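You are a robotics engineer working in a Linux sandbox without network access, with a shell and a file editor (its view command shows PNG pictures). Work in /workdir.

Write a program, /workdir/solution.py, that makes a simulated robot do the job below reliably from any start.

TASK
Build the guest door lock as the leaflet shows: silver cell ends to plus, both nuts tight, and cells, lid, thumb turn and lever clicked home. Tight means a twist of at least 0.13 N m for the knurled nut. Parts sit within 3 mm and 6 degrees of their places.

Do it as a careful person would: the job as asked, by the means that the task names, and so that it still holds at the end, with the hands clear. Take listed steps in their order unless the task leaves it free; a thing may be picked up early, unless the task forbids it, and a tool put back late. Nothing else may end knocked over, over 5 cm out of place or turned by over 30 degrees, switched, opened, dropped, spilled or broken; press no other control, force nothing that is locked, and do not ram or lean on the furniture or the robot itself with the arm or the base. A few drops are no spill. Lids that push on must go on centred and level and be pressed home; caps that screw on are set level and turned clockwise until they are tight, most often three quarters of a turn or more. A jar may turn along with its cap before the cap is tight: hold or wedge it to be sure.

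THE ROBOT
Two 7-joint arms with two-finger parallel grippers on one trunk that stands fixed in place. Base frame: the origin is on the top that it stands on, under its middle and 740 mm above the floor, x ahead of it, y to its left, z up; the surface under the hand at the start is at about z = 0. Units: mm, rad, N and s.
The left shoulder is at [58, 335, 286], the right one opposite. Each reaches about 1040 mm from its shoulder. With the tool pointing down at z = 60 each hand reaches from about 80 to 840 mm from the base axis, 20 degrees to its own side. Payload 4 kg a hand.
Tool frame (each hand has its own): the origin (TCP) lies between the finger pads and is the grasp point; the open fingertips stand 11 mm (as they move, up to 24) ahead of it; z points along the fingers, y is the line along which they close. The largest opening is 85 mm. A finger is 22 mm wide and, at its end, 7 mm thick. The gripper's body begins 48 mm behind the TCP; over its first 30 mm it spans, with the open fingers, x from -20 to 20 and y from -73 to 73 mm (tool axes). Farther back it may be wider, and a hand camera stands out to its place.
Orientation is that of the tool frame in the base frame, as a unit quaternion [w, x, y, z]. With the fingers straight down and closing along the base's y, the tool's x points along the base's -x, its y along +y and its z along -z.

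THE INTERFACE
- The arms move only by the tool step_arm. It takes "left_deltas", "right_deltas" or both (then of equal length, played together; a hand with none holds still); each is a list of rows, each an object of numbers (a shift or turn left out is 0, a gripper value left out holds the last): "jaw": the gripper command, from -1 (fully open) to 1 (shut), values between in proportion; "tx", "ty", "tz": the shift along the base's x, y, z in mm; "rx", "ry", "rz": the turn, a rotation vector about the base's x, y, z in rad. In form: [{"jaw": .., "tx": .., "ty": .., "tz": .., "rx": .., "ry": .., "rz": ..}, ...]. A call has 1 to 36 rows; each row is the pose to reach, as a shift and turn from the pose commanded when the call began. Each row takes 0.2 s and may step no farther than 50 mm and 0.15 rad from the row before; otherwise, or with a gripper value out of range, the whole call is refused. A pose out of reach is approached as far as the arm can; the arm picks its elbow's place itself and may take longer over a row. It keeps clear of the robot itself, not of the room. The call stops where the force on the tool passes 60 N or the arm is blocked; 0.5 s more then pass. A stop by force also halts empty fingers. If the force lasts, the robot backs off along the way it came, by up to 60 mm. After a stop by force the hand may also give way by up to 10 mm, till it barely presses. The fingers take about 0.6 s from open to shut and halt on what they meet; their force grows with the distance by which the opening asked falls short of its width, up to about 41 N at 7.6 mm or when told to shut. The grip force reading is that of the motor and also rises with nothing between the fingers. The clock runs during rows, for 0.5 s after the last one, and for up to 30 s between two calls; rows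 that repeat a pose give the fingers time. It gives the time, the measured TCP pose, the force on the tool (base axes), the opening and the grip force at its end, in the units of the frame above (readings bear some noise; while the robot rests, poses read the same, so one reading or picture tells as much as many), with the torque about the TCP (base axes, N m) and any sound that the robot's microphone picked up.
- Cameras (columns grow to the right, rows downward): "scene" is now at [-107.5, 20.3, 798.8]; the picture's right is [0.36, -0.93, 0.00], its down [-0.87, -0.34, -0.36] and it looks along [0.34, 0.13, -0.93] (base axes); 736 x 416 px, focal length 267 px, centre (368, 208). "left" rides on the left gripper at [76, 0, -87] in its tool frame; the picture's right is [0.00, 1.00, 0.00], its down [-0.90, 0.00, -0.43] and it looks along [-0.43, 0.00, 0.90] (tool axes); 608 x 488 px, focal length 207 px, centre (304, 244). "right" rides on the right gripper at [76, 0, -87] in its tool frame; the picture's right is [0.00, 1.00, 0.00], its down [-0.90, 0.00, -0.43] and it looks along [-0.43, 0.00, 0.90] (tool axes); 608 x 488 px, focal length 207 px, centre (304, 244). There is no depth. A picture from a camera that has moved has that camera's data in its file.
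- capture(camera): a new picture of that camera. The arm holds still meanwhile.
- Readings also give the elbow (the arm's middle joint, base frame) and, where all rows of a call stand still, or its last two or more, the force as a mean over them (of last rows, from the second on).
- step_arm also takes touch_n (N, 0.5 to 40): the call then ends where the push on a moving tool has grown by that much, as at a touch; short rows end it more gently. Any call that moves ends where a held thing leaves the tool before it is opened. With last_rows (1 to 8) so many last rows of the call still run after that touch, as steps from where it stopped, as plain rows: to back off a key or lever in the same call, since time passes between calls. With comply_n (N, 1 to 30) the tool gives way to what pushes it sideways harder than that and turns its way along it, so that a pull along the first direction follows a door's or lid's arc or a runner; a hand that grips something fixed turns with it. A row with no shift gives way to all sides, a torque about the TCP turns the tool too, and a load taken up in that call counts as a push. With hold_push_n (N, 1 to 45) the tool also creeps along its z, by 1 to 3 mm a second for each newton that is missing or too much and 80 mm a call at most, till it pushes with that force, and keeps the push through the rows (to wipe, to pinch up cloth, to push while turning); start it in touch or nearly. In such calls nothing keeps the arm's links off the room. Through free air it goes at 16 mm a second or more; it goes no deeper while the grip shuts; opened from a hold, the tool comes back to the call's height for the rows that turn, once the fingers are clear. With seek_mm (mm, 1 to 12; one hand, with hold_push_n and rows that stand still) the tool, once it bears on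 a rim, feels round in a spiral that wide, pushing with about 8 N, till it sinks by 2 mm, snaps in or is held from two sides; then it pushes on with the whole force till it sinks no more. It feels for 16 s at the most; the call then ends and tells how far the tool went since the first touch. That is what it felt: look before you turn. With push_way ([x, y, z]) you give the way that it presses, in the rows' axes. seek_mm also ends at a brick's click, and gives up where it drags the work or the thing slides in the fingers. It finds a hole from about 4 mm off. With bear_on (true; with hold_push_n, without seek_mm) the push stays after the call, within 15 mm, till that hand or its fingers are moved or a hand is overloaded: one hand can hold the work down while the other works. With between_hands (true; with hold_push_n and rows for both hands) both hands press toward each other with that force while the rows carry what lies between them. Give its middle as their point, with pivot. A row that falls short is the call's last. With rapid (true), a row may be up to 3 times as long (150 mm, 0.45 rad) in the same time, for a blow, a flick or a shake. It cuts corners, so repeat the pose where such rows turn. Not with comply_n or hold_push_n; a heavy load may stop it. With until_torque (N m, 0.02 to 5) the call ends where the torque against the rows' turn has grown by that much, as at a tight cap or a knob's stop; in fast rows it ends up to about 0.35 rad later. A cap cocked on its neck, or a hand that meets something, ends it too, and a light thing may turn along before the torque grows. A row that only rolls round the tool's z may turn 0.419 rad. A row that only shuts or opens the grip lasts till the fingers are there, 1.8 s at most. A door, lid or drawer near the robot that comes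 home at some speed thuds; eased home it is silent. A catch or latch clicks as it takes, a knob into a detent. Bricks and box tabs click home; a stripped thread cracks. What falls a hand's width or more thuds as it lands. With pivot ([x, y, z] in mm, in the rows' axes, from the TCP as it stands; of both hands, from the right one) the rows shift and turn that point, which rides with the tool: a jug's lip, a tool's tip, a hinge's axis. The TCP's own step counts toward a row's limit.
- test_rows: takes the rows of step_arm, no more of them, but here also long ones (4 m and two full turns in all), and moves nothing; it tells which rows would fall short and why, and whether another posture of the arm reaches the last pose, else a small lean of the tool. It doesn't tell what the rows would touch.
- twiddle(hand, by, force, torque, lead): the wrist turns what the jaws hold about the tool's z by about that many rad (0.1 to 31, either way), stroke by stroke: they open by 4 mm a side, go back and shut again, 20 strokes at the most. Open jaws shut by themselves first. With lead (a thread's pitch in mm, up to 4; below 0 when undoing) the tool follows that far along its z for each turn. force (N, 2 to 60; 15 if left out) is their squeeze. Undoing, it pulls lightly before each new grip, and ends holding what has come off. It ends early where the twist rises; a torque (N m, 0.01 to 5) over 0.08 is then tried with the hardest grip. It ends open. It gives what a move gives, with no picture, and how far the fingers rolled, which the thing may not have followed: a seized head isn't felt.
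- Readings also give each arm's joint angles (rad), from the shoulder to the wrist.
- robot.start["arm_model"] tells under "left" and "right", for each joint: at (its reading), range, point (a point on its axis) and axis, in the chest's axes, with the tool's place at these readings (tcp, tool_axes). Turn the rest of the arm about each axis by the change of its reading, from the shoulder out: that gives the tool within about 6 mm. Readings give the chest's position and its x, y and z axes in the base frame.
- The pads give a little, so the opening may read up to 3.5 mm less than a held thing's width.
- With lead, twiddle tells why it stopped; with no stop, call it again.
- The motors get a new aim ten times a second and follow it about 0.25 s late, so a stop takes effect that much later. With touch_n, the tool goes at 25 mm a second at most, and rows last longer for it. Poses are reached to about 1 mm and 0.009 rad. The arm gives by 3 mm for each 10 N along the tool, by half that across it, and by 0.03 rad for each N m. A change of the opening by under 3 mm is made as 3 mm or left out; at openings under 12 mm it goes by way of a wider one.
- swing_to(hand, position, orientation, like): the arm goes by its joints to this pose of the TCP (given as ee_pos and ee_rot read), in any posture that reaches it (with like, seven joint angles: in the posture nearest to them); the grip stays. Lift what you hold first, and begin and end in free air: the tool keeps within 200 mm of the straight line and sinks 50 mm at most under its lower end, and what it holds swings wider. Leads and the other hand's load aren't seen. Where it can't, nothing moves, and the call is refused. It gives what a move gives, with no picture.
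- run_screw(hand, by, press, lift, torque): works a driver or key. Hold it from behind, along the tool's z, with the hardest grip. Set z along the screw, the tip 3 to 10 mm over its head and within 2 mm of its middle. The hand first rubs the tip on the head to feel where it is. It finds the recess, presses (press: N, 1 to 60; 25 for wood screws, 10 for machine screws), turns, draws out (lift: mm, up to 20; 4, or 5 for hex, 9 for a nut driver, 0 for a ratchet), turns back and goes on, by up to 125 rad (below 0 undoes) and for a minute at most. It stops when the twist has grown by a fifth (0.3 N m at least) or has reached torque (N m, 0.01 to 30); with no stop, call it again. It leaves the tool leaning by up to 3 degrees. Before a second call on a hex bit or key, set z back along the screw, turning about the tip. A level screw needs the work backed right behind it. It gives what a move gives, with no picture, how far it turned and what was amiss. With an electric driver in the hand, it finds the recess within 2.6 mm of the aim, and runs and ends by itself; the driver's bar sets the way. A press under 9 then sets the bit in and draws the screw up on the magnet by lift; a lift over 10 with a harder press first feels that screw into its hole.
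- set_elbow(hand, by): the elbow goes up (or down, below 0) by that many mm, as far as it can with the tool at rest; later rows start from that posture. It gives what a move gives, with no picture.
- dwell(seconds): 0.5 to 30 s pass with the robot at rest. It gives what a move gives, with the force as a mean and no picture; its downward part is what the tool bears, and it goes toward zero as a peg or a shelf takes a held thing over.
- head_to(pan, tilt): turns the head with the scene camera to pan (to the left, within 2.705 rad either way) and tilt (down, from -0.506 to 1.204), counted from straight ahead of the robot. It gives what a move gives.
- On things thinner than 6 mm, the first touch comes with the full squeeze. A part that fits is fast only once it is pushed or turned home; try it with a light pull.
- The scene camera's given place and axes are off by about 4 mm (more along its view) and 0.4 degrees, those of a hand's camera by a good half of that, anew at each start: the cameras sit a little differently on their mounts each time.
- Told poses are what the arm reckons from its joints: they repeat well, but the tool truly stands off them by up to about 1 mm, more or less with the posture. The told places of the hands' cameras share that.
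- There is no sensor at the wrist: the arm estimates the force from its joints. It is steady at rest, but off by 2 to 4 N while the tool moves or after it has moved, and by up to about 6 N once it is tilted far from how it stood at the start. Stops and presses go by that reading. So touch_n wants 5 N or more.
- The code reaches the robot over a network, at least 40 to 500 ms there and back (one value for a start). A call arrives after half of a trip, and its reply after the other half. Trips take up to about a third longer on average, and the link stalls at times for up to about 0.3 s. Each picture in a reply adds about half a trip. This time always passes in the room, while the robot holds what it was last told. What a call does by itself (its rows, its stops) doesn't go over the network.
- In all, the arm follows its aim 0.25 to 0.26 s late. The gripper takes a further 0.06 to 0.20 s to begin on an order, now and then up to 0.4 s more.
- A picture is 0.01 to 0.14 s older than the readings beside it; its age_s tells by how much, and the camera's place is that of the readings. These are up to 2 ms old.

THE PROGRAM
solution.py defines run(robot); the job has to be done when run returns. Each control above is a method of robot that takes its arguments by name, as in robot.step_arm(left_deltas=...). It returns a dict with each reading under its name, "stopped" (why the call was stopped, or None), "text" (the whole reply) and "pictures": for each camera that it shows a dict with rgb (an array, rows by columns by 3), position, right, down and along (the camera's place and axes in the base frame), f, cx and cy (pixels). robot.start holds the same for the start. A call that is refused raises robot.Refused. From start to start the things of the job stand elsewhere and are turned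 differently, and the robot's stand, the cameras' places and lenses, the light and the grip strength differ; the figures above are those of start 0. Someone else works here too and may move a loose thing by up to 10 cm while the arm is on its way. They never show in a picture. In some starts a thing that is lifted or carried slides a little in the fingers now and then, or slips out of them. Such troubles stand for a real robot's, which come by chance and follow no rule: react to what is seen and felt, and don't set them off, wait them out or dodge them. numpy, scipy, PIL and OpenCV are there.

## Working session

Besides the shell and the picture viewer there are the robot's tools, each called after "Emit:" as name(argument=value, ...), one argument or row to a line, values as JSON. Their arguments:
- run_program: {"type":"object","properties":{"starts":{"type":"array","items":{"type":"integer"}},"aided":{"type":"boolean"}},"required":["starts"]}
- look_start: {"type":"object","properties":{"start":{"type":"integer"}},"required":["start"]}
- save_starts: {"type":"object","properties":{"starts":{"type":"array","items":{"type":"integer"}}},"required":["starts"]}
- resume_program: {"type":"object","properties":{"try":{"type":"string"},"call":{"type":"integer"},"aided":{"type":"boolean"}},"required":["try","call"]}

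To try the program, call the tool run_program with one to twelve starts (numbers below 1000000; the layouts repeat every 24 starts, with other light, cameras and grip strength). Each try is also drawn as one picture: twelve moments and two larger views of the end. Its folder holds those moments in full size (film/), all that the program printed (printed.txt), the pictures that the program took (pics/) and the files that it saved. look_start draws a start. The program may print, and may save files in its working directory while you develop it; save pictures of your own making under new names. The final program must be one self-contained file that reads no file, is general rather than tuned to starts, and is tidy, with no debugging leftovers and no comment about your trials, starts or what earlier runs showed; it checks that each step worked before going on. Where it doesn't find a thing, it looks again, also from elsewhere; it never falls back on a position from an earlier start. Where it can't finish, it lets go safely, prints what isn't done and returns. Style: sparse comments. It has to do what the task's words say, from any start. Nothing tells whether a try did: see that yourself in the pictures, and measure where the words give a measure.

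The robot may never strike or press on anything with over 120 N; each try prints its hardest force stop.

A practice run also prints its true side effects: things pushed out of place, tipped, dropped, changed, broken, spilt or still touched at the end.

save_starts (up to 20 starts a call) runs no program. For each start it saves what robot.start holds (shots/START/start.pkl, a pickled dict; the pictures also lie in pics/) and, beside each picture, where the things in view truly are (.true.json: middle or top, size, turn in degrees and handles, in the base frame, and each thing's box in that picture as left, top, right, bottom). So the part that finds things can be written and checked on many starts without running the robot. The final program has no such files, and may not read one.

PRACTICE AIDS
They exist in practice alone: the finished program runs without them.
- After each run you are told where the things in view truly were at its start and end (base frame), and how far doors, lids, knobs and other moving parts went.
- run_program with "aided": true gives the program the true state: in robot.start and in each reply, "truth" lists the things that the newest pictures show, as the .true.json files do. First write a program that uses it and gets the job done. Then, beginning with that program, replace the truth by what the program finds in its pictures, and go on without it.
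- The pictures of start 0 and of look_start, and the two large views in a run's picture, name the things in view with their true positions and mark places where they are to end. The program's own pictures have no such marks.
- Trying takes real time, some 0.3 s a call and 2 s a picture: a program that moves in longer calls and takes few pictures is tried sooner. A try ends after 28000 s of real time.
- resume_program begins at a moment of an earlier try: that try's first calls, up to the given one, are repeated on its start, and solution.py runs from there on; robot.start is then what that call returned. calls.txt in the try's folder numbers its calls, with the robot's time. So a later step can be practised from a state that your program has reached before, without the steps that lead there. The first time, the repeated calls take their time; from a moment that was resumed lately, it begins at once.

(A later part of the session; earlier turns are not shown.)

```bash
cd /workdir; cat src/a_geom.py src/b_shape.py src/c_models.py src/c2_grip.py
```

```text
"""Builds the guest door lock. Lengths are in mm; poses are 4 x 4 matrices in the base frame."""
import contextlib
import functools
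import itertools
from collections import namedtuple
from types import SimpleNamespace

import cv2
import numpy as np
from numpy import pi, radians
from numpy.linalg import inv, norm
from scipy.ndimage import distance_transform_edt, maximum_filter, minimum_filter, uniform_filter1d
from scipy.optimize import linprog
from scipy.spatial.distance import cdist
from scipy.spatial.transform import Rotation

# ---------------------------------------------------------------- geometry

UP = np.array([0.0, 0.0, 1.0])


def turn(x=0.0, y=0.0, z=0.0):
    pose = np.eye(4)
    pose[:3, :3] = cv2.Rodrigues(np.array([x, y, z], float))[0]
    return pose


def shift(x=0.0, y=0.0, z=0.0):
    pose = np.eye(4)
    pose[:3, 3] = x, y, z
    return pose


def flat(x, y, z, yaw):
    return shift(x, y, z) @ turn(z=yaw)


def apply(pose, points):
    return np.asarray(points, float) @ pose[:3, :3].T + pose[:3, 3]


def rotvec(pose):
    return Rotation.from_matrix(pose[:3, :3]).as_rotvec()


def twist(step):
    return shift(*step[:3]) @ turn(*step[3:])


def untwist(pose):
    return np.r_[pose[:3, 3], rotvec(pose)]


def yaw_of(pose):
    return np.arctan2(pose[1, 0], pose[0, 0])


def wrap(angle, period=2 * pi):
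    return (angle + period / 2) % period - period / 2


def unit(v):
    return v / (norm(v) + 1e-12)


def tilted(way):
    """The least turn that takes z to that direction."""
    axis = np.cross(UP, way)
    return turn(*(unit(axis) if axis.any() else np.array([1, 0, 0])) * np.arccos(np.clip(unit(way)[2], -1, 1)))


def raised(pose, dz):
    return shift(z=dz) @ pose


def angle_between(a, b):
    return norm(rotvec(a @ inv(b)))


DOWN = turn(y=pi)

# ---------------------------------------------------------------- shapes

# A box, or with an axis a cylinder. Its edges count in a fit with the weight "trust".
Solid = namedtuple('Solid', 'lo hi stuff axis trust')


def box(x, y, z, stuff, axis=None, trust=1.0):
    """A span is (from, to) or a half width."""
    spans = np.array([s if np.ndim(s) else (-s, s) for s in (x, y, z)], float)
    return Solid(spans.min(1), spans.max(1), stuff, axis, trust)


def post(x, y, radius, z, stuff, trust=1.0):
    return box((x - radius, x + radius), (y - radius, y + radius), z, stuff, 2, trust)


def on(z):
    """The span of a mark on a face at height z."""
    return z, z + 0.05


class Shape:
    def __init__(self, solids, spacing=1.5):
        self.solids = solids
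        self.spacing = spacing
        self.lo = np.array([s.lo for s in solids])
        self.hi = np.array([s.hi for s in solids])
        self.stuff = np.array([STUFFS.index(s.stuff) for s in solids])
        self.bulky = (self.hi - self.lo).min(1) > 0.1
        self.low, self.high = self.lo.min(0), self.hi.max(0)
        self.middle, self.radius = (self.low + self.high) / 2, norm(self.high - self.low) / 2

    def cast(self, eye, rays):
        """For unit rays from the eye: how far they go, and the solid and face they meet."""
        best, met = np.full(len(rays), np.inf), np.zeros(len(rays), int)
        faces = np.zeros(len(rays), int)
        rays = np.where(np.abs(rays) < 1e-9, 1e-9, rays)
        for i, s in enumerate(self.solids):
            a, b = (s.lo - eye) / rays, (s.hi - eye) / rays
            enter, leave = np.minimum(a, b), np.maximum(a, b).min(1)
            face, enter = enter.argmax(1), enter.max(1)
            if s.axis is not None:
                across = [k for k in range(3) if k != s.axis]
                start, way = (eye - (s.lo + s.hi) / 2)[across], rays[:, across]
                radius = (s.hi - s.lo)[across].mean() / 2 - 0.01
                a, b = (way ** 2).sum(1), way @ start
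                gap = b * b - a * (start @ start - radius ** 2)
                root = np.sqrt(np.maximum(gap, 0))
                face = np.where((-b - root) / a > enter, 3, face)
                enter = np.maximum(enter, (-b - root) / a)
                leave = np.where(gap > 0, np.minimum(leave, (root - b) / a), -np.inf)
            hit = (enter < leave) & (enter > 0) & (enter < best)
            best[hit], met[hit], faces[hit] = enter[hit], i, face[hit]
        return best, met, faces

    def edges(self, eye):
        """Points on the edges and outlines, with their directions, solids and edge numbers."""
        found = []
        for i, s in enumerate(self.solids):
            if not s.trust:
                continue
            size, unit = s.hi - s.lo, np.eye(3)
            ends = [(1,) if size[k] < 0.1 else (0, 1) for k in range(3)]
            lines = []
            if s.axis is None:
                for k in range(3):
                    u, v = (k + 1) % 3, (k + 2) % 3
                    lines += [(k, a * unit[u] + b * unit[v]) for a in ends[u] for b in ends[v]]
            else:
                k, u, v = s.axis, (s.axis + 1) % 3, (s.axis + 2) % 3
                angles = np.linspace(0, 2 * pi, max(12, int(pi * size[u] / self.spacing)), False)
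                cos, sin = np.cos(angles)[:, None], np.sin(angles)[:, None]
                ring = (1 + cos) / 2 * unit[u] + (1 + sin) / 2 * unit[v]
                found += [(s.lo + (ring + a * unit[k]) * size, cos * unit[v] - sin * unit[u], i)
                          for a in ends[k]]
                off = eye - (s.lo + s.hi) / 2
                spread = np.arccos(min(1.0, size[u] / 2 / (np.hypot(off[u], off[v]) + 1e-9)))
                for a in np.arctan2(off[v], off[u]) + np.array([-spread, spread]):
                    lines.append((k, (1 + np.cos(a)) / 2 * unit[u] + (1 + np.sin(a)) / 2 * unit[v]))
            for k, corner in lines:
                if size[k] > 2.5:
                    count = int(np.clip(size[k] / self.spacing, 2, 50))
                    along = np.linspace(1, size[k] - 1, count)[:, None] * unit[k]
                    found.append((s.lo + corner * size + along, np.tile(unit[k], (count, 1)), i))
        counts = [len(f[0]) for f in found]
        return (np.vstack([f[0] for f in found]), np.vstack([f[1] for f in found]),
                np.repeat([f[2] for f in found], counts), np.repeat(np.arange(len(found)), counts))

    def skin(self):
        """Points on the surface, closer together on small solids."""
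        found = []
        for s in itertools.compress(self.solids, self.bulky):
            half = (s.hi - s.lo) / 2
            spacing = np.clip(np.median(half) / 2.2, 3, 10)
            grid = np.meshgrid(*[np.linspace(-1, 1, int(2 * h / spacing) + 2) for h in half])
            points = np.stack(grid, -1).reshape(-1, 3)
            points = points[np.abs(points).max(1) == 1]
            if s.axis is not None:
                across = [k for k in range(3) if k != s.axis]
                points[:, across] /= np.maximum(norm(points[:, across], axis=1), 1)[:, None]
            found.append(s.lo + (1 + points) * half)
        points = np.vstack(found)
        return points[self.distance(points) > -0.3]

    def distance(self, points):
        """How far the points are from the shape; below 0 inside it."""
        best = np.full(len(points), np.inf)
        for s in itertools.compress(self.solids, self.bulky):
            off, half = np.abs(points - (s.lo + s.hi) / 2), (s.hi - s.lo) / 2
            if s.axis is None:
                out = off - half
            else:
                u, v = (s.axis + 1) % 3, (s.axis + 2) % 3
                out = np.c_[np.hypot(off[:, u], off[:, v]) - half[u], off[:, s.axis] - half[s.axis]]
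            best = np.minimum(best, norm(np.maximum(out, 0), axis=1) + np.minimum(out.max(1), 0))
        return best


class Thing:
    def __init__(self, kind, pose, shape=None):
        self.kind, self.pose, self.shape = kind, pose, shape or SHAPES[kind]

    @property
    def middle(self):
        return apply(self.pose, self.shape.middle)

    @property
    def skin(self):
        return apply(self.pose, self.shape.skin)

    def cast(self, eye, rays, limits):
        """The rays that meet the thing within their limits, how far they go, and the stuff and face they meet."""
        off, back = self.middle - eye, inv(self.pose)
        near = np.flatnonzero(off @ off - (rays @ off) ** 2 < self.shape.radius ** 2)
        if not len(near):
            return near, near, near, near
        far, met, face = self.shape.cast(apply(back, eye), rays[near] @ back[:3, :3].T)
        hit = far < limits[near]
        return near[hit], far[hit], self.shape.stuff[met[hit]], face[hit]

    def gap(self, points, enough=15.0):
        """The least distance from the points, as far as it is under enough."""
        local = apply(inv(self.pose), points)
        local = local[((local > self.shape.low - enough) & (local < self.shape.high + enough)).all(1)]
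        return min(enough, self.shape.distance(local).min()) if len(local) else enough

# ---------------------------------------------------------------- the kit
# Each thing's origin lies under its middle. The door's x runs towards the cells, its y towards its label.

STUFFS = ['table', 'door', 'wood', 'brass', 'green', 'blue', 'red', 'steel', 'grey', 'black', 'white']
LETTERS = (70, 25)
WORK_AREA = (350, 600)
TOP, PLATE, COVER_TOP = 60.0, 64.0, 86.0
SPINDLE_X, TAILPIECE_X, STUD_XS = -101.4, -57.4, (-140.5, 15.6)
SIGNS = (-1, 1)
SHAPES = {
    'door': Shape([
        box(185, (-60, 70), (16, TOP), 'door'),
        box(151.4, 24, (TOP, PLATE), 'steel'),
        box((91.7, 148.3), (41.7, 58.3), on(TOP), 'white'),
        *[box((s * 132, s * 168), (-80, 90), (0, 16), 'wood', trust=0) for s in SIGNS],
        box((-113, -89), (-68, -60), (30, 46), 'brass', trust=0),
        box((SPINDLE_X - 24, SPINDLE_X + 24), 24, (PLATE, 68), 'steel', trust=0),
        *[box((48, 138), (s * 22.5, s * 24), (PLATE, 67.5), 'steel', trust=0) for s in SIGNS],
        *[post(x, y, 3.45, (PLATE, 68), 'brass') for x, y in ((-36.4, 14), (-36.4, -14), (-4.4, 7), (-4.4, -14))],
        *[post(x, y, 1.5, (68, 73), 'brass', 0) for x, y in ((-36.4, -14), (-4.4, 7))],
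        *[post(x, 0, 3.9, (PLATE, 83.3), 'steel') for x in STUD_XS],
        *[post(x, 0, 2.3, (83.3, 95), 'steel', 0.3) for x in STUD_XS],
    ]),
    'cassette': Shape([
        box(20, 20, (0, 12), 'grey'),
        post(0, 0, 13, (12, 14), 'brass'),
        box(5.7, 5.7, on(14), 'black', trust=0.2),
    ]),
    'board': Shape([
        box(22, 21, (0, 1.5), 'green'),
        box(8.9, 9.8, (1.5, 12.6), 'steel'),
        box((-6, 11.6), (14.4, 18.8), (1.5, 5), 'white'),
        *[box((x - 3, x + 3), (y - 2.5, y + 2.5), (1.5, 2.6), 'black', trust=0.7)
          for x, y in ((-17, 10), (-17, 0), (0, -16), (15, -8))],
    ]),
    'block': Shape([box(75, 20, (0, 26), 'wood')]),
    'spindle': Shape([box(4, 4, (0, 70), 'steel')]),
    'tailpiece': Shape([box(3, 3, (0, 56), 'brass')]),
    'holder': Shape([
        box((-53.5, 58.5), 22, (0, 2.4), 'black'),
        *[box((2.5 + s * 54.2, 2.5 + s * 56), 22, (2.4, 13.6), 'black') for s in SIGNS],
        *[box((-51.7, 56.7), (s * 19.8, s * 22), (2.4, 11.4), 'black') for s in SIGNS],
        box((1.5, 3.5), 19.8, (2.4, 13.4), 'black', trust=0.5),
        box((-51.7, 56.7), 3, (2.4, 10.2), 'black', trust=0.5),
        box((-58.5, -53.5), 6, (0, 6.5), 'red'),
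    ]),
    'cell': Shape([
        box((-25, 12), 7, (0, 14), 'blue', 0),
        box((12, 25), 7, (0, 14), 'steel', 0),
    ]),
    'cover': Shape([
        box(91.5, 28, (0, 26), 'brass'),
        *[post(x, 0, radius, on(26), 'black') for x, radius in ((-76.7, 2.7), (-38.4, 6.9), (5.6, 5.4), (79.3, 2.9))],
    ]),
    'nut': Shape([
        post(0, 0, 8.9, (0, 11.5), 'steel'),
        post(0, 0, 7.6, (11.5, 13.3), 'steel', 0.3),
    ], spacing=0.8),
    'lid': Shape([box(62.7, 27.8, (0, 26), 'grey')]),
    'thumb turn': Shape([
        post(0, 0, 11.8, (0, 6), 'brass'),
        box(17, 6.1, (6, 20.8), 'brass'),
        box(15.8, 4.8, (20.8, 22), 'brass', trust=0.3),
    ]),
    'lever': Shape([
        post(0, 0, 12.8, (0, 44.6), 'brass'),
        box(9.8, (5, 113), (35, 42.4), 'brass'),
        box(6.3, (5, 115), (32.2, 44.7), 'brass'),
    ]),
    'rest': Shape([box(66.5, 20, (0, 8.5), 'wood')]),
    'prop': Shape([box(6.5, 12, (0, 31.5), 'wood'), box((-109.5, -103.5), 3, (0, 11.5), 'steel')]),
}
FOLDS = {'cassette': 4, 'spindle': 4, 'tailpiece': 4, 'nut': 12, 'thumb turn': 2, 'block': 2, 'rest': 2}
# Which of its own directions a thing can have up as it lies. The first is how it is laid out.
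X, Y, Z = np.eye(3)
RESTS = {
    'cassette': [Z, -Z, X], 'board': [Z, -Z], 'spindle': [X, Z], 'tailpiece': [X, Z], 'holder': [Z, -Z, Y, -Y],
    'cell': [Z], 'cover': [Z, -Z, Y, -Y], 'nut': [Z, -Z, X], 'lid': [Z, -Z, Y, -Y],
    'thumb turn': [Z, -Z, Y - 0.38 * Z], 'lever': [X - Y / 37, -X - Y / 37, -Z, Z - 0.315 * Y],
    'block': [Z], 'rest': [Z], 'prop': [],
}
KIT = [*RESTS, 'cell', 'cell', 'cell', 'nut', 'rest']
PINS = ('spindle', 'tailpiece')
# Things that stand in or on another, and where.
STANDS = {'spindle': ('block', shift(-50, 0, 6)), 'tailpiece': ('block', shift(z=6)), 'prop': ('rest', shift(60, 0, 8.5))}


def alike(kind):
    """The turns that leave a thing looking the same."""
    count = FOLDS.get(kind, 1)
    turns = [turn(z=2 * pi * k / count) for k in range(count)]
    if kind in PINS:
        turns += [shift(z=SHAPES[kind].high[2]) @ turn(x=pi) @ same for same in turns]
    return turns


def lying(kind, up):
    """The pose of a thing that lies on z = 0 with its middle over the origin."""
    shape = SHAPES[kind]
    pose = tilted(up).T @ shift(*-shape.middle)
    return raised(pose, -apply(pose, shape.skin)[:, 2].min())


def settled(kind, pose):
    """The pose that a thing falls into when it is let go on the bench."""
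    ups = [pose[:3, :3] @ same[:3, :3] @ unit(up) for up in RESTS[kind] for same in alike(kind)]
    centre = apply(pose, SHAPES[kind].middle)
    pose = shift(*centre) @ tilted(max(ups, key=lambda up: up[2])).T @ shift(*-centre) @ pose
    return raised(pose, -apply(pose, SHAPES[kind].skin)[:, 2].min())


def tip_reach(opening):
    """How far the fingertips stand ahead of the TCP."""
    return float(np.interp(opening, [0, 8, 21, 42, 64, 85], [24.4, 24.7, 24.5, 22.6, 18.3, 11.2]))


@functools.cache
def gripper(opening):
    half, tip = opening / 2, tip_reach(opening)
    solids = [box(20, 42, (-103, -48), 'black', trust=0),
              box((-55, -20), 18, (-125, -85), 'black', trust=0),
              box((60, 99), 18, (-135, -88), 'black', trust=0),
              box((-45, 85), 50, (-178, -133), 'white', trust=0),
              post(0, 0, 40, (-135, -100), 'black', 0),
              post(0, 0, 46, (-310, -178), 'white', 0)]
    for s in SIGNS:
        solids += [box(11, (s * half, s * (half + 6.7)), (tip - 37.5, tip), 'black'),
                   box(9, (s * (half + 6), s * (half + 13)), (tip - 40, tip - 6), 'black', trust=0),
                   box(14.5, (s * (half + 1), s * (half + 20)), (tip - 50, tip - 36), 'black', trust=0),
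                   box(14.5, (s * (half + 10), s * (half + 35)), (tip - 62, tip - 44), 'black', trust=0),
                   box(19.5, (s * (half / 2 + 1), s * (half / 2 + 47)), (-62, tip - 56), 'black', trust=0),
                   box(19.5, (s * 10, s * 72), (-90, -55), 'black', trust=0)]
    return Shape(solids)
```

```bash
cd /workdir; cat src/d_view.py src/e_find.py
```

```text
# ---------------------------------------------------------------- pictures

MOUNT = shift(75.8, 0, -86.8) @ turn(y=-np.arcsin(0.43)) @ turn(z=pi / 2)


class View:
    def __init__(self, picture, bench, arm=None):
        self.bench, self.arm = bench, arm
        self.f, self.centre = picture['f'], np.array([picture['cx'], picture['cy']]) - 0.5
        self.rgb = cv2.GaussianBlur(picture['rgb'][..., :3].astype(np.float32), (0, 0), 0.6)
        self.size = np.array(self.rgb.shape[1::-1])
        self.told = np.eye(4)
        self.told[:3] = np.array([picture[k] for k in ('right', 'down', 'along', 'position')]).T
        hands = {a: a.hand for a in bench.arms}
        self.hand = hands.get(arm)
        self.robot = [bench.body, *hands.values(), *[link for a in bench.arms for link in a.links]]

    @property
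    def pose(self):
        return self.hand.pose @ self.arm.camera.pose if self.arm else self.told

    def project(self, points):
        local = apply(inv(self.pose), points)
        depth = np.maximum(local[..., 2:], 1e-3)
        return self.centre + self.f * local[..., :2] / depth, depth[..., 0]

    def rays(self, pixels):
        rays = np.c_[(pixels - self.centre) / self.f, np.ones(len(pixels))] @ self.pose[:3, :3].T
        return rays / norm(rays, axis=1)[:, None]

    def inside(self, pixels, border=3):
        return ((pixels > border) & (pixels < self.size - 1 - border)).all(-1)

    def cast(self, pixels, things):
        """What the things should show at these pixels: range, stuff and a number for the face."""
        eye, rays = self.pose[:3, 3], self.rays(pixels)
        best = np.where(rays[:, 2] < 0, eye[2] / np.maximum(-rays[:, 2], 1e-6), 1e6)
        stuff, label = np.zeros(len(rays), int), np.full(len(rays), -1)
        for n, thing in enumerate(things):
            met, far, shown, face = thing.cast(eye, rays, best)
            best[met], stuff[met], label[met] = far, shown, n * 1000 + shown * 4 + face
        return best, stuff, label

    def across(self, points, ways):
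        """Pixels of edge points, the edges' normals in the picture, and pixels per mm along the edge."""
        pixels = self.project(points)[0]
        along = (self.project(points + 0.1 * ways)[0] - pixels) * 10
        length = norm(along, axis=1) + 1e-9
        return pixels, np.c_[-along[:, 1], along[:, 0]] / length[:, None], length


def sample(image, pixels):
    pixels = pixels.astype(np.float32)
    return cv2.remap(image, pixels[..., 0], pixels[..., 1], cv2.INTER_LINEAR, borderMode=cv2.BORDER_REPLICATE)


class Outline:
    """The edges of a thing that a view should show."""

    def __init__(self, thing, view, others):
        self.thing, self.view = thing, view
        eye = view.pose[:3, 3]
        points, ways, solid, edge = thing.shape.edges(apply(inv(thing.pose), eye))
        world = apply(thing.pose, points)
        pixels, normal, length = view.across(world, ways @ thing.pose[:3, :3].T)
        keep = np.flatnonzero(view.inside(pixels) & (length > 0.15))
        pixels, normal = pixels[keep], normal[keep]
        things = [thing] + [t for t in others + view.robot if t is not thing]
        probes = pixels + np.array([0, -0.3, 0.3, -2, 2])[:, None, None] * normal
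        far, stuff, label = (a.reshape(5, -1) for a in view.cast(probes.reshape(-1, 2), things))
        reach = norm(world[keep] - eye, axis=1)
        seen = (far[0] > reach - 0.5) & ((label[1] != label[2]) | (np.abs(far[1] - far[2]) > 3))
        seen &= ((label[3:] // 1000 <= 0) | (far[3:] > reach - 3)).all(0)
        lone = (label[1] == label[3]) & (label[2] == label[4])
        weight = np.array([s.trust for s in thing.shape.solids], float)[solid[keep]]
        weight *= np.where(lone, 1, 0.15) * np.where(stuff[1] == stuff[2], 0.4, 1)
        weight *= np.where(world[keep, 2] < 0.7, 0.3, 1) * np.minimum(1, length[keep] * thing.shape.spacing / 1.5)
        keep = keep[seen]
        self.points, self.ways, self.solid, self.edge = points[keep], ways[keep], solid[keep], edge[keep]
        self.weight, self.sides = weight[seen], stuff[1:3, seen]

    def profile(self, reach):
        """The points, the edge strength every half pixel to either side of them, and their pixels per mm."""
        view, pose = self.view, self.thing.pose
        world = apply(pose, self.points)
        pixels, normal, _ = view.across(world, self.ways @ pose[:3, :3].T)
        steps = np.arange(-reach - 1, reach + 1.01, 0.5)
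        colours = sample(view.rgb, pixels[:, None] + steps[:, None] * normal[:, None])
        slope = colours[:, 2:] - colours[:, :-2]
        for lag in SIGNS:
            slope = slope + 0.5 * np.roll(slope, lag, 0) * (np.roll(self.edge, lag) == self.edge)[:, None, None]
        camera = view.pose
        depth = (world - camera[:3, 3]) @ camera[:3, 2]
        gain = np.c_[normal * view.f, -((pixels - view.centre) * normal).sum(1)] / depth[:, None]
        return world, norm(slope, axis=2) / 2.25, gain @ camera[:3, :3].T

    def measure(self, reach):
        """The points, how far off the best edge within reach is and how clear, and their pixels per mm."""
        world, strength, gain = self.profile(reach)
        left, mid, right = strength[:, :-2], strength[:, 1:-1], strength[:, 2:]
        steps = np.arange(-reach, reach + 0.01, 0.5)
        merit = (mid >= left) * (mid > right) * mid / (mid + 25) / (1 + (steps / reach) ** 2 * 2)
        rows, best = np.arange(len(mid)), merit.argmax(1)
        left, mid, right = left[rows, best], mid[rows, best], right[rows, best]
        offset = steps[best] + 0.25 * np.clip((right - left) / (2 * mid - left - right + 1e-6), -1, 1)
        return world, offset, (merit[rows, best] > 0) * mid ** 2 / (mid ** 2 + 100), gain


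def jacobian(frame, points, gain):
    """Pixel offsets per twist of the points in that frame."""
    axes = frame[:3, :3]
    return np.c_[gain @ axes, np.cross(points - frame[:3, 3], gain) @ axes]


def robust(offset, reach):
    return 1 / (1 + (offset / (0.5 * reach - 0.25)) ** 2) ** 2


# A freedom in a fit: the mover's pose may twist in the frame, by about sigma along and about each axis.
Play = namedtuple('Play', 'mover frame sigma')


def play(mover, frame, along, about):
    return Play(mover, frame, np.r_[np.broadcast_to(along, 3), np.broadcast_to(about, 3)] + 1e-6)


def fit(things, views, others, plays, reaches=(4, 3, 2, 1.5, 1.5)):
    """Moves things, hands and cameras until the things' edges lie on those in the pictures."""
    firsts = [p.mover.pose for p in plays]
    sigma = np.concatenate([p.sigma for p in plays])
    state = np.zeros(len(sigma))
    for count, reach in enumerate(reaches):
        if count % 2 == 0:
            outlines = [Outline(t, v, things + others) for v in views for t in things
                        if t.kind != 'hand' or t is v.hand]
        matrix, vector = np.diag(sigma ** -2), -state / sigma ** 2
        for outline in outlines:
            if len(outline.points) < 3:
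                continue
            view = outline.view
            world, offset, clear, gain = outline.measure(reach)
            slopes = np.zeros((len(world), len(sigma)))
            for k, (mover, frame, _) in enumerate(plays):
                sign = (mover is outline.thing) - (mover is view.hand)
                if view.arm and mover is view.arm.camera:
                    sign, frame = -1, view.hand.pose @ frame
                if sign:
                    slopes[:, 6 * k:6 * k + 6] = sign * jacobian(frame, world, gain)
            weight = outline.weight * clear * robust(offset, reach) / 0.5 ** 2
            matrix += slopes.T @ (slopes * weight[:, None])
            vector += slopes.T @ (weight * offset)
        state += np.linalg.solve(matrix, vector)
        for (mover, frame, _), first, step in zip(plays, firsts, state.reshape(-1, 6)):
            mover.pose = frame @ twist(step) @ inv(frame) @ first
    return state.reshape(-1, 6)


def sweep(thing, views, others, frame, spans, count=13):
    """Tries the thing on a grid of twists in the frame and leaves it where its edges fit best."""
    axes = [np.linspace(-s, s, count) if s else [0.0] for s in spans]
    grid = np.array(list(itertools.product(*axes)))
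    score = np.zeros(len(grid))
    for view in views:
        outline = Outline(thing, view, others)
        if len(outline.points) < 3:
            continue
        world, strength, gain = outline.profile(24)
        merit = uniform_filter1d(strength ** 2 / (strength ** 2 + 150), 3, axis=1)
        rows = np.arange(0, len(world), len(world) // 400 + 1)
        at = np.rint(2 * grid @ jacobian(frame, world, gain)[rows].T).astype(int) + merit.shape[1] // 2
        score += merit[rows, np.clip(at, 0, merit.shape[1] - 1)] @ outline.weight[rows]
    score *= 1 - 0.03 * ((grid / np.maximum(spans, 1e-9)) ** 2).sum(1)
    thing.pose = frame @ twist(grid[score.argmax()]) @ inv(frame) @ thing.pose


def edge_support(thing, views, others):
    """The share of the thing's edges that the views show where they should be."""
    found = expected = 0.0
    for view in views:
        outline = Outline(thing, view, others)
        if len(outline.points) >= 3:
            _, offset, clear, _ = outline.measure(2)
            found += outline.weight @ (clear * robust(offset, 3))
            expected += outline.weight.sum()
    return found / (expected + 3)


def refit(thing, views, others, frame, along, about, spans, pitches=(0,)):
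    """Fits a thing near its pose; or farther off, if the views clearly favour that. Returns the support."""
    first, found = thing.pose, []
    for pitch in (None, *pitches):
        thing.pose = frame @ turn(y=pitch or 0) @ inv(frame) @ first
        if pitch is not None:
            sweep(thing, views, others, frame, spans, 9)
        fit([thing], views, others, [play(thing, frame, along, np.maximum(about, [0, 0.03 * (pitch is not None), 0]))])
        support = edge_support(thing, views, others)
        found.append((support if pitch is None else (support - 0.08) / 1.25, support, thing.pose))
        if found[0][1] > 0.6:
            break
    thing.dbg = [round(float(f[1]), 2) for f in (found[0], max(found[1:] or found, key=lambda f: f[1]))]  # dbg
    _, support, thing.pose = max(found, key=lambda entry: entry[0])
    return support

# ---------------------------------------------------------------- colours

# A small network that tells the stuffs apart, in light and in shade. A row is one unit: eleven
# weights for the cues and a bias, in hundredths, then its votes for the stuffs, in tenths.
NET = np.array('''
    4   19 -142   10   72 -406    1  -52  -28   11 -364   43   42   90  -25  -76  -65   69  -31   99    1  -65   -3
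  -31  471 -798  110  132 -999   13   43   63   73  358    5 -101    5   40  -28   -5   -3   16   50   40  -32    8
   45  125  -75   37   56   17  -56  -19   98   35  -52   -8  -99   86   96   12  -42  -28   33   -7  -50    7    9
 -105  -21 -304   42   77 -999  -27   84  106 -130 -238    3   21    2  -89  -34  -13  -16   68  -85  -32  112   46
  -18   42  -50   37  -26  104   10    2  118  -18 -173    6    7  -49  -58   53  -27   38    4   99    3  -16  -58
   55 -118  237  -45  -85  396    7  -23  -22  527 -999  -11   19   35  -18  -25   32   14   18   42 -120  -14   14
   49   -7  187   50    2  -41   -1  -55   -3   26  123   44   85  -99  -14   53   40  -11  -17  -85  -38  -21   75
  -48 -158 -469  -15 -152 -580    8   -7   27  -15 -460  -30  -30  -36   64   -2   -1   39    7   33  -99  -55   84
   48  324 -571   55  182 -224   47   -6  -86  103   83  -40   99    0   -4   50    5   12   -1  -62  -83   26   -6
   -6 -169   -4   29 -101 -125  -28   35   34   26  858   31   71   -5   18  -25   16   41  -25    3   17  -99  -16
   16  -16   57   -3   66  277   -3  -12   25  176 -328   19   86   -7   -8   64   -4  -88  -63  -99   69   -5   54
  -49 -191 -282  -57 -115 -506    7  -71   21  180  168   25  -18  -53    9   23  -48   23   11  -16   99   39  -78
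   -9  -62   82  -36  -31 -116  -89 -114  -34  -15  116   51   21    4  -53   13  -13  -45  -57   24   13    6   99
   14  -61   -7   74  215  357  -11   34  -35  133  329  -42  -35  -31  -21  -28   -5   -1   -1   75   99   -3  -83
  -45   -5  511   41 -149  443   -9   -8   71 -170  312   62   21    7  -99   25   68   29  -46   58  -40    8  -43
   29   19  201   33    5  139  -12   65  -56   67   63    9  -99  -50  -51   92   38  -79  -34   22   45   26   85
    0    0    0    0    0    0    0    0    0    0    0  100   22  -19   43  -21  -15   -5  -18   20   15   -1  -21
'''.split(), np.float32).reshape(-1, 12 + len(STUFFS))


def tint(rgb, table):
    """Brightness, redness and greenness against the table."""
    red, green, blue = np.moveaxis(np.log((rgb / table + 0.12) / 1.12), -1, 0)
    return np.stack([(red + green + blue) / 3, red - blue, green - (red + blue) / 2], -1)


def table_colour(colours):
    """The commonest pale colour."""
    colours = colours[::len(colours) // 1500 + 1] + 1
    tints = tint(colours, np.median(colours, 0)) / [0.15, 0.03, 0.02]
    near = cdist(tints, tints) < 1
    return np.median(colours[near[(near.sum(1) * colours[:, 2] ** 2).argmax()]], 0)


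def likeness(tints):
    """How much each pixel looks like each stuff, from 0 to 1. The room around the bench counts as white."""
    near, wide = (cv2.GaussianBlur(tints, (0, 0), sigma) for sigma in (1.5, 5))
    rough = cv2.morphologyEx(tints[..., 0], cv2.MORPH_GRADIENT, np.ones((3, 3)))
    cues = np.dstack([tints, near, rough, cv2.GaussianBlur(rough, (0, 0), 2), (tints - wide)[..., 0], wide[..., 1:]])
    votes = np.maximum(cues.reshape(-1, 11) @ NET[:, :11].T + NET[:, 11], 0) @ NET[:, 12:] / 1000
    odds = np.exp(votes - votes.max(1, keepdims=True))
    return 2 - 2 / (1 + odds / odds.sum(1, keepdims=True))


class Canvas:
    """What each second pixel of a view looks like, and what the known things would show there."""

    def __init__(self, view, things):
        self.view, self.eye, self.size = view, view.pose[:3, 3], view.size // 2
        pixels = np.indices(self.size[::-1]).reshape(2, -1).T[:, ::-1] * 2 + 0.5
        self.rays = view.rays(pixels).astype(np.float32)
        self.far, self.stuff, label = view.cast(pixels, view.robot + things)
        colours = cv2.resize(view.rgb, tuple(self.size), interpolation=cv2.INTER_AREA)
        off = np.abs(self.eye + self.rays * self.far[:, None] - view.bench.middle)
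        bare = (self.stuff == 0) & (self.far < 3 * self.eye[2]) & (off[:, :2] < WORK_AREA).all(1)
        self.looks = likeness(tint(colours, table_colour(colours.reshape(-1, 3)[bare | (bare.sum() < 100)])))
        self.on_robot = (label >= 0) & (label < 1000 * len(view.robot))
        self.paint()

    def paint(self, *things):
        for thing in things:
            met, far, stuff, _ = thing.cast(self.eye, self.rays, self.far)
            self.far[met], self.stuff[met] = far, stuff
        edges = cv2.morphologyEx(np.uint8(self.stuff).reshape(self.size[::-1]), cv2.MORPH_GRADIENT, np.ones((5, 5)))
        self.explained = np.maximum(self.looks[np.arange(len(self.stuff)), self.stuff], self.on_robot)
        self.explained = np.maximum(self.explained, (edges.ravel() > 0) * self.looks[:, STUFFS.index('steel')])

    def spill(self, at, shape):
        """How far these pixels show unexplained stuff of that shape, or the room."""
        alike = self.looks[at[:, None], [*{*shape.stuff[shape.bulky], STUFFS.index('white')}]].sum(1)
        return (1 - self.explained[at]) * np.minimum(1, alike + 0.2)

    def gains(self, thing):
        """The pixels that would show the thing, and how much better that would explain each."""
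        met, _, stuff, _ = thing.cast(self.eye, self.rays, self.far)
        return met, self.looks[met, stuff] - self.explained[met]

    def lacks(self, thing):
        """Whether there is plainly bare table where a known thing should be."""
        met = thing.cast(self.eye, self.rays, self.far + 0.1)[0]
        return len(met) > 40 and norm(thing.middle - self.eye) < 350 and self.looks[met, 0].mean() > 0.85

    def around(self, at):
        mask = np.zeros(self.size[::-1], np.uint8)
        mask.flat[at] = 1
        return np.flatnonzero(cv2.dilate(mask, np.ones((9, 9))) > cv2.dilate(mask, np.ones((5, 5))))

    def locate(self, points):
        """The points in view, their pixels, and weights by how near they are."""
        pixels, depth = self.view.project(points)
        seen = np.flatnonzero(self.view.inside(pixels) & (depth > 10))
        at = (pixels[seen] / 2).astype(int) @ [1, self.size[0]]
        reach = norm(points[seen] - self.eye, axis=1)
        free = reach < self.far[at] + 4
        return seen[free], at[free], (300 / reach[free]) ** 2


def colour_match(thing, canvases):
    gains = np.concatenate([canvas.gains(thing)[1] for canvas in canvases])
    return gains.sum() / (len(gains) + 10)


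def strangeness(thing, canvases):
    """How far the thing seems to be a piece of something larger."""
    rings = np.concatenate([c.spill(c.around(c.gains(thing)[0]), thing.shape) for c in canvases])
    return rings.sum() / (len(rings) + 1)


def lettering(lid, views):
    """How well the words on the lid read along its x."""
    words = cv2.putText(np.zeros((90, 330), np.float32), '4 x AA', (10, 75), cv2.FONT_HERSHEY_SIMPLEX, 2.5, 1, 11)
    words = cv2.copyMakeBorder(words[np.ix_(words.any(1), np.arange(*np.flatnonzero(words.any(0))[[0, -1]]))], 8, 8, 8, 8, 0)
    words = cv2.GaussianBlur(cv2.resize(words, LETTERS, interpolation=cv2.INTER_AREA), (0, 0), 1)
    x, y = np.meshgrid(np.arange(-22, 22, 0.5), np.arange(10, -10, -0.5))
    face = apply(lid.pose, np.dstack([x, y, np.full(x.shape, 26)]))
    patches = [sample(view.rgb, view.project(face)[0]).mean(2) for view in views]
    return sum(max(0, cv2.matchTemplate(patch, words, cv2.TM_CCOEFF_NORMED).max()) ** 4 for patch in patches)


def stencils(thing, cell):
    """Seen from above: where the thing shows each of its main stuffs, and a ring around it."""
    half = int(thing.shape.radius / cell) + 5
    x, y = (np.indices((2 * half + 1,) * 2) - half) * cell
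    rays = np.c_[x.ravel() / 1e5, y.ravel() / 1e5, -np.ones(x.size)]
    met, _, stuff, _ = thing.cast(1e5 * UP, rays / norm(rays, axis=1)[:, None], np.full(x.size, np.inf))
    shown = np.full(x.shape, -1)
    shown.flat[met] = stuff
    counts = np.bincount(stuff)
    masks = {s: np.float32(shown == s) / len(met) for s in np.argsort(-counts)[:2] if counts[s] > len(met) / 10}
    ring = np.float32(maximum_filter(shown >= 0, 9) & ~maximum_filter(shown >= 0, 5))
    return masks, 0.7 * ring / ring.sum()


def likely_poses(kind, up, canvases, ground, count):
    """Scores and poses, lying on a grid of ground points, at which a thing best explains the colours."""
    thing, cell = Thing(kind, lying(kind, up)), ground[1, 0, 0] - ground[0, 0, 0]
    masks, ring = stencils(thing, cell)
    points = ground.reshape(-1, 3) + UP * thing.middle[2]
    gains, weights = np.zeros((len(masks) + 1, len(points))), np.full(len(points), 0.1)
    for canvas in canvases:
        seen, at, weight = canvas.locate(points)
        gains[:-1, seen] += weight * (canvas.looks[at[:, None], list(masks)].T - canvas.explained[at])
        gains[-1, seen] += weight * canvas.spill(at, thing.shape)
        weights[seen] += weight
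    layers = list(zip(np.float32(gains / weights).reshape(-1, *ground.shape[:2]), [*masks.values(), -ring]))
    yaws = np.arange(0, 2 * pi / (FOLDS.get(kind, 1) if up[2] else 1) - 0.01, min(0.26, 12 / thing.shape.radius))
    scores = []
    for yaw in yaws:
        spin = cv2.getRotationMatrix2D((len(ring) // 2,) * 2, np.degrees(yaw), 1)
        scores.append(sum(cv2.filter2D(image, -1, cv2.warpAffine(mask, spin, ring.shape), borderType=cv2.BORDER_CONSTANT)
                          for image, mask in layers))
    best, found = np.max(scores, 0), []
    for _ in range(count):
        at = np.unravel_index(best.argmax(), best.shape)
        found.append((best[at], flat(*ground[at], yaws[np.argmax([s[at] for s in scores])]) @ thing.pose))
        best[norm(ground[..., :2] - ground[at][:2], axis=2) < max(15, thing.shape.radius * 0.6)] = -1
    return found
```

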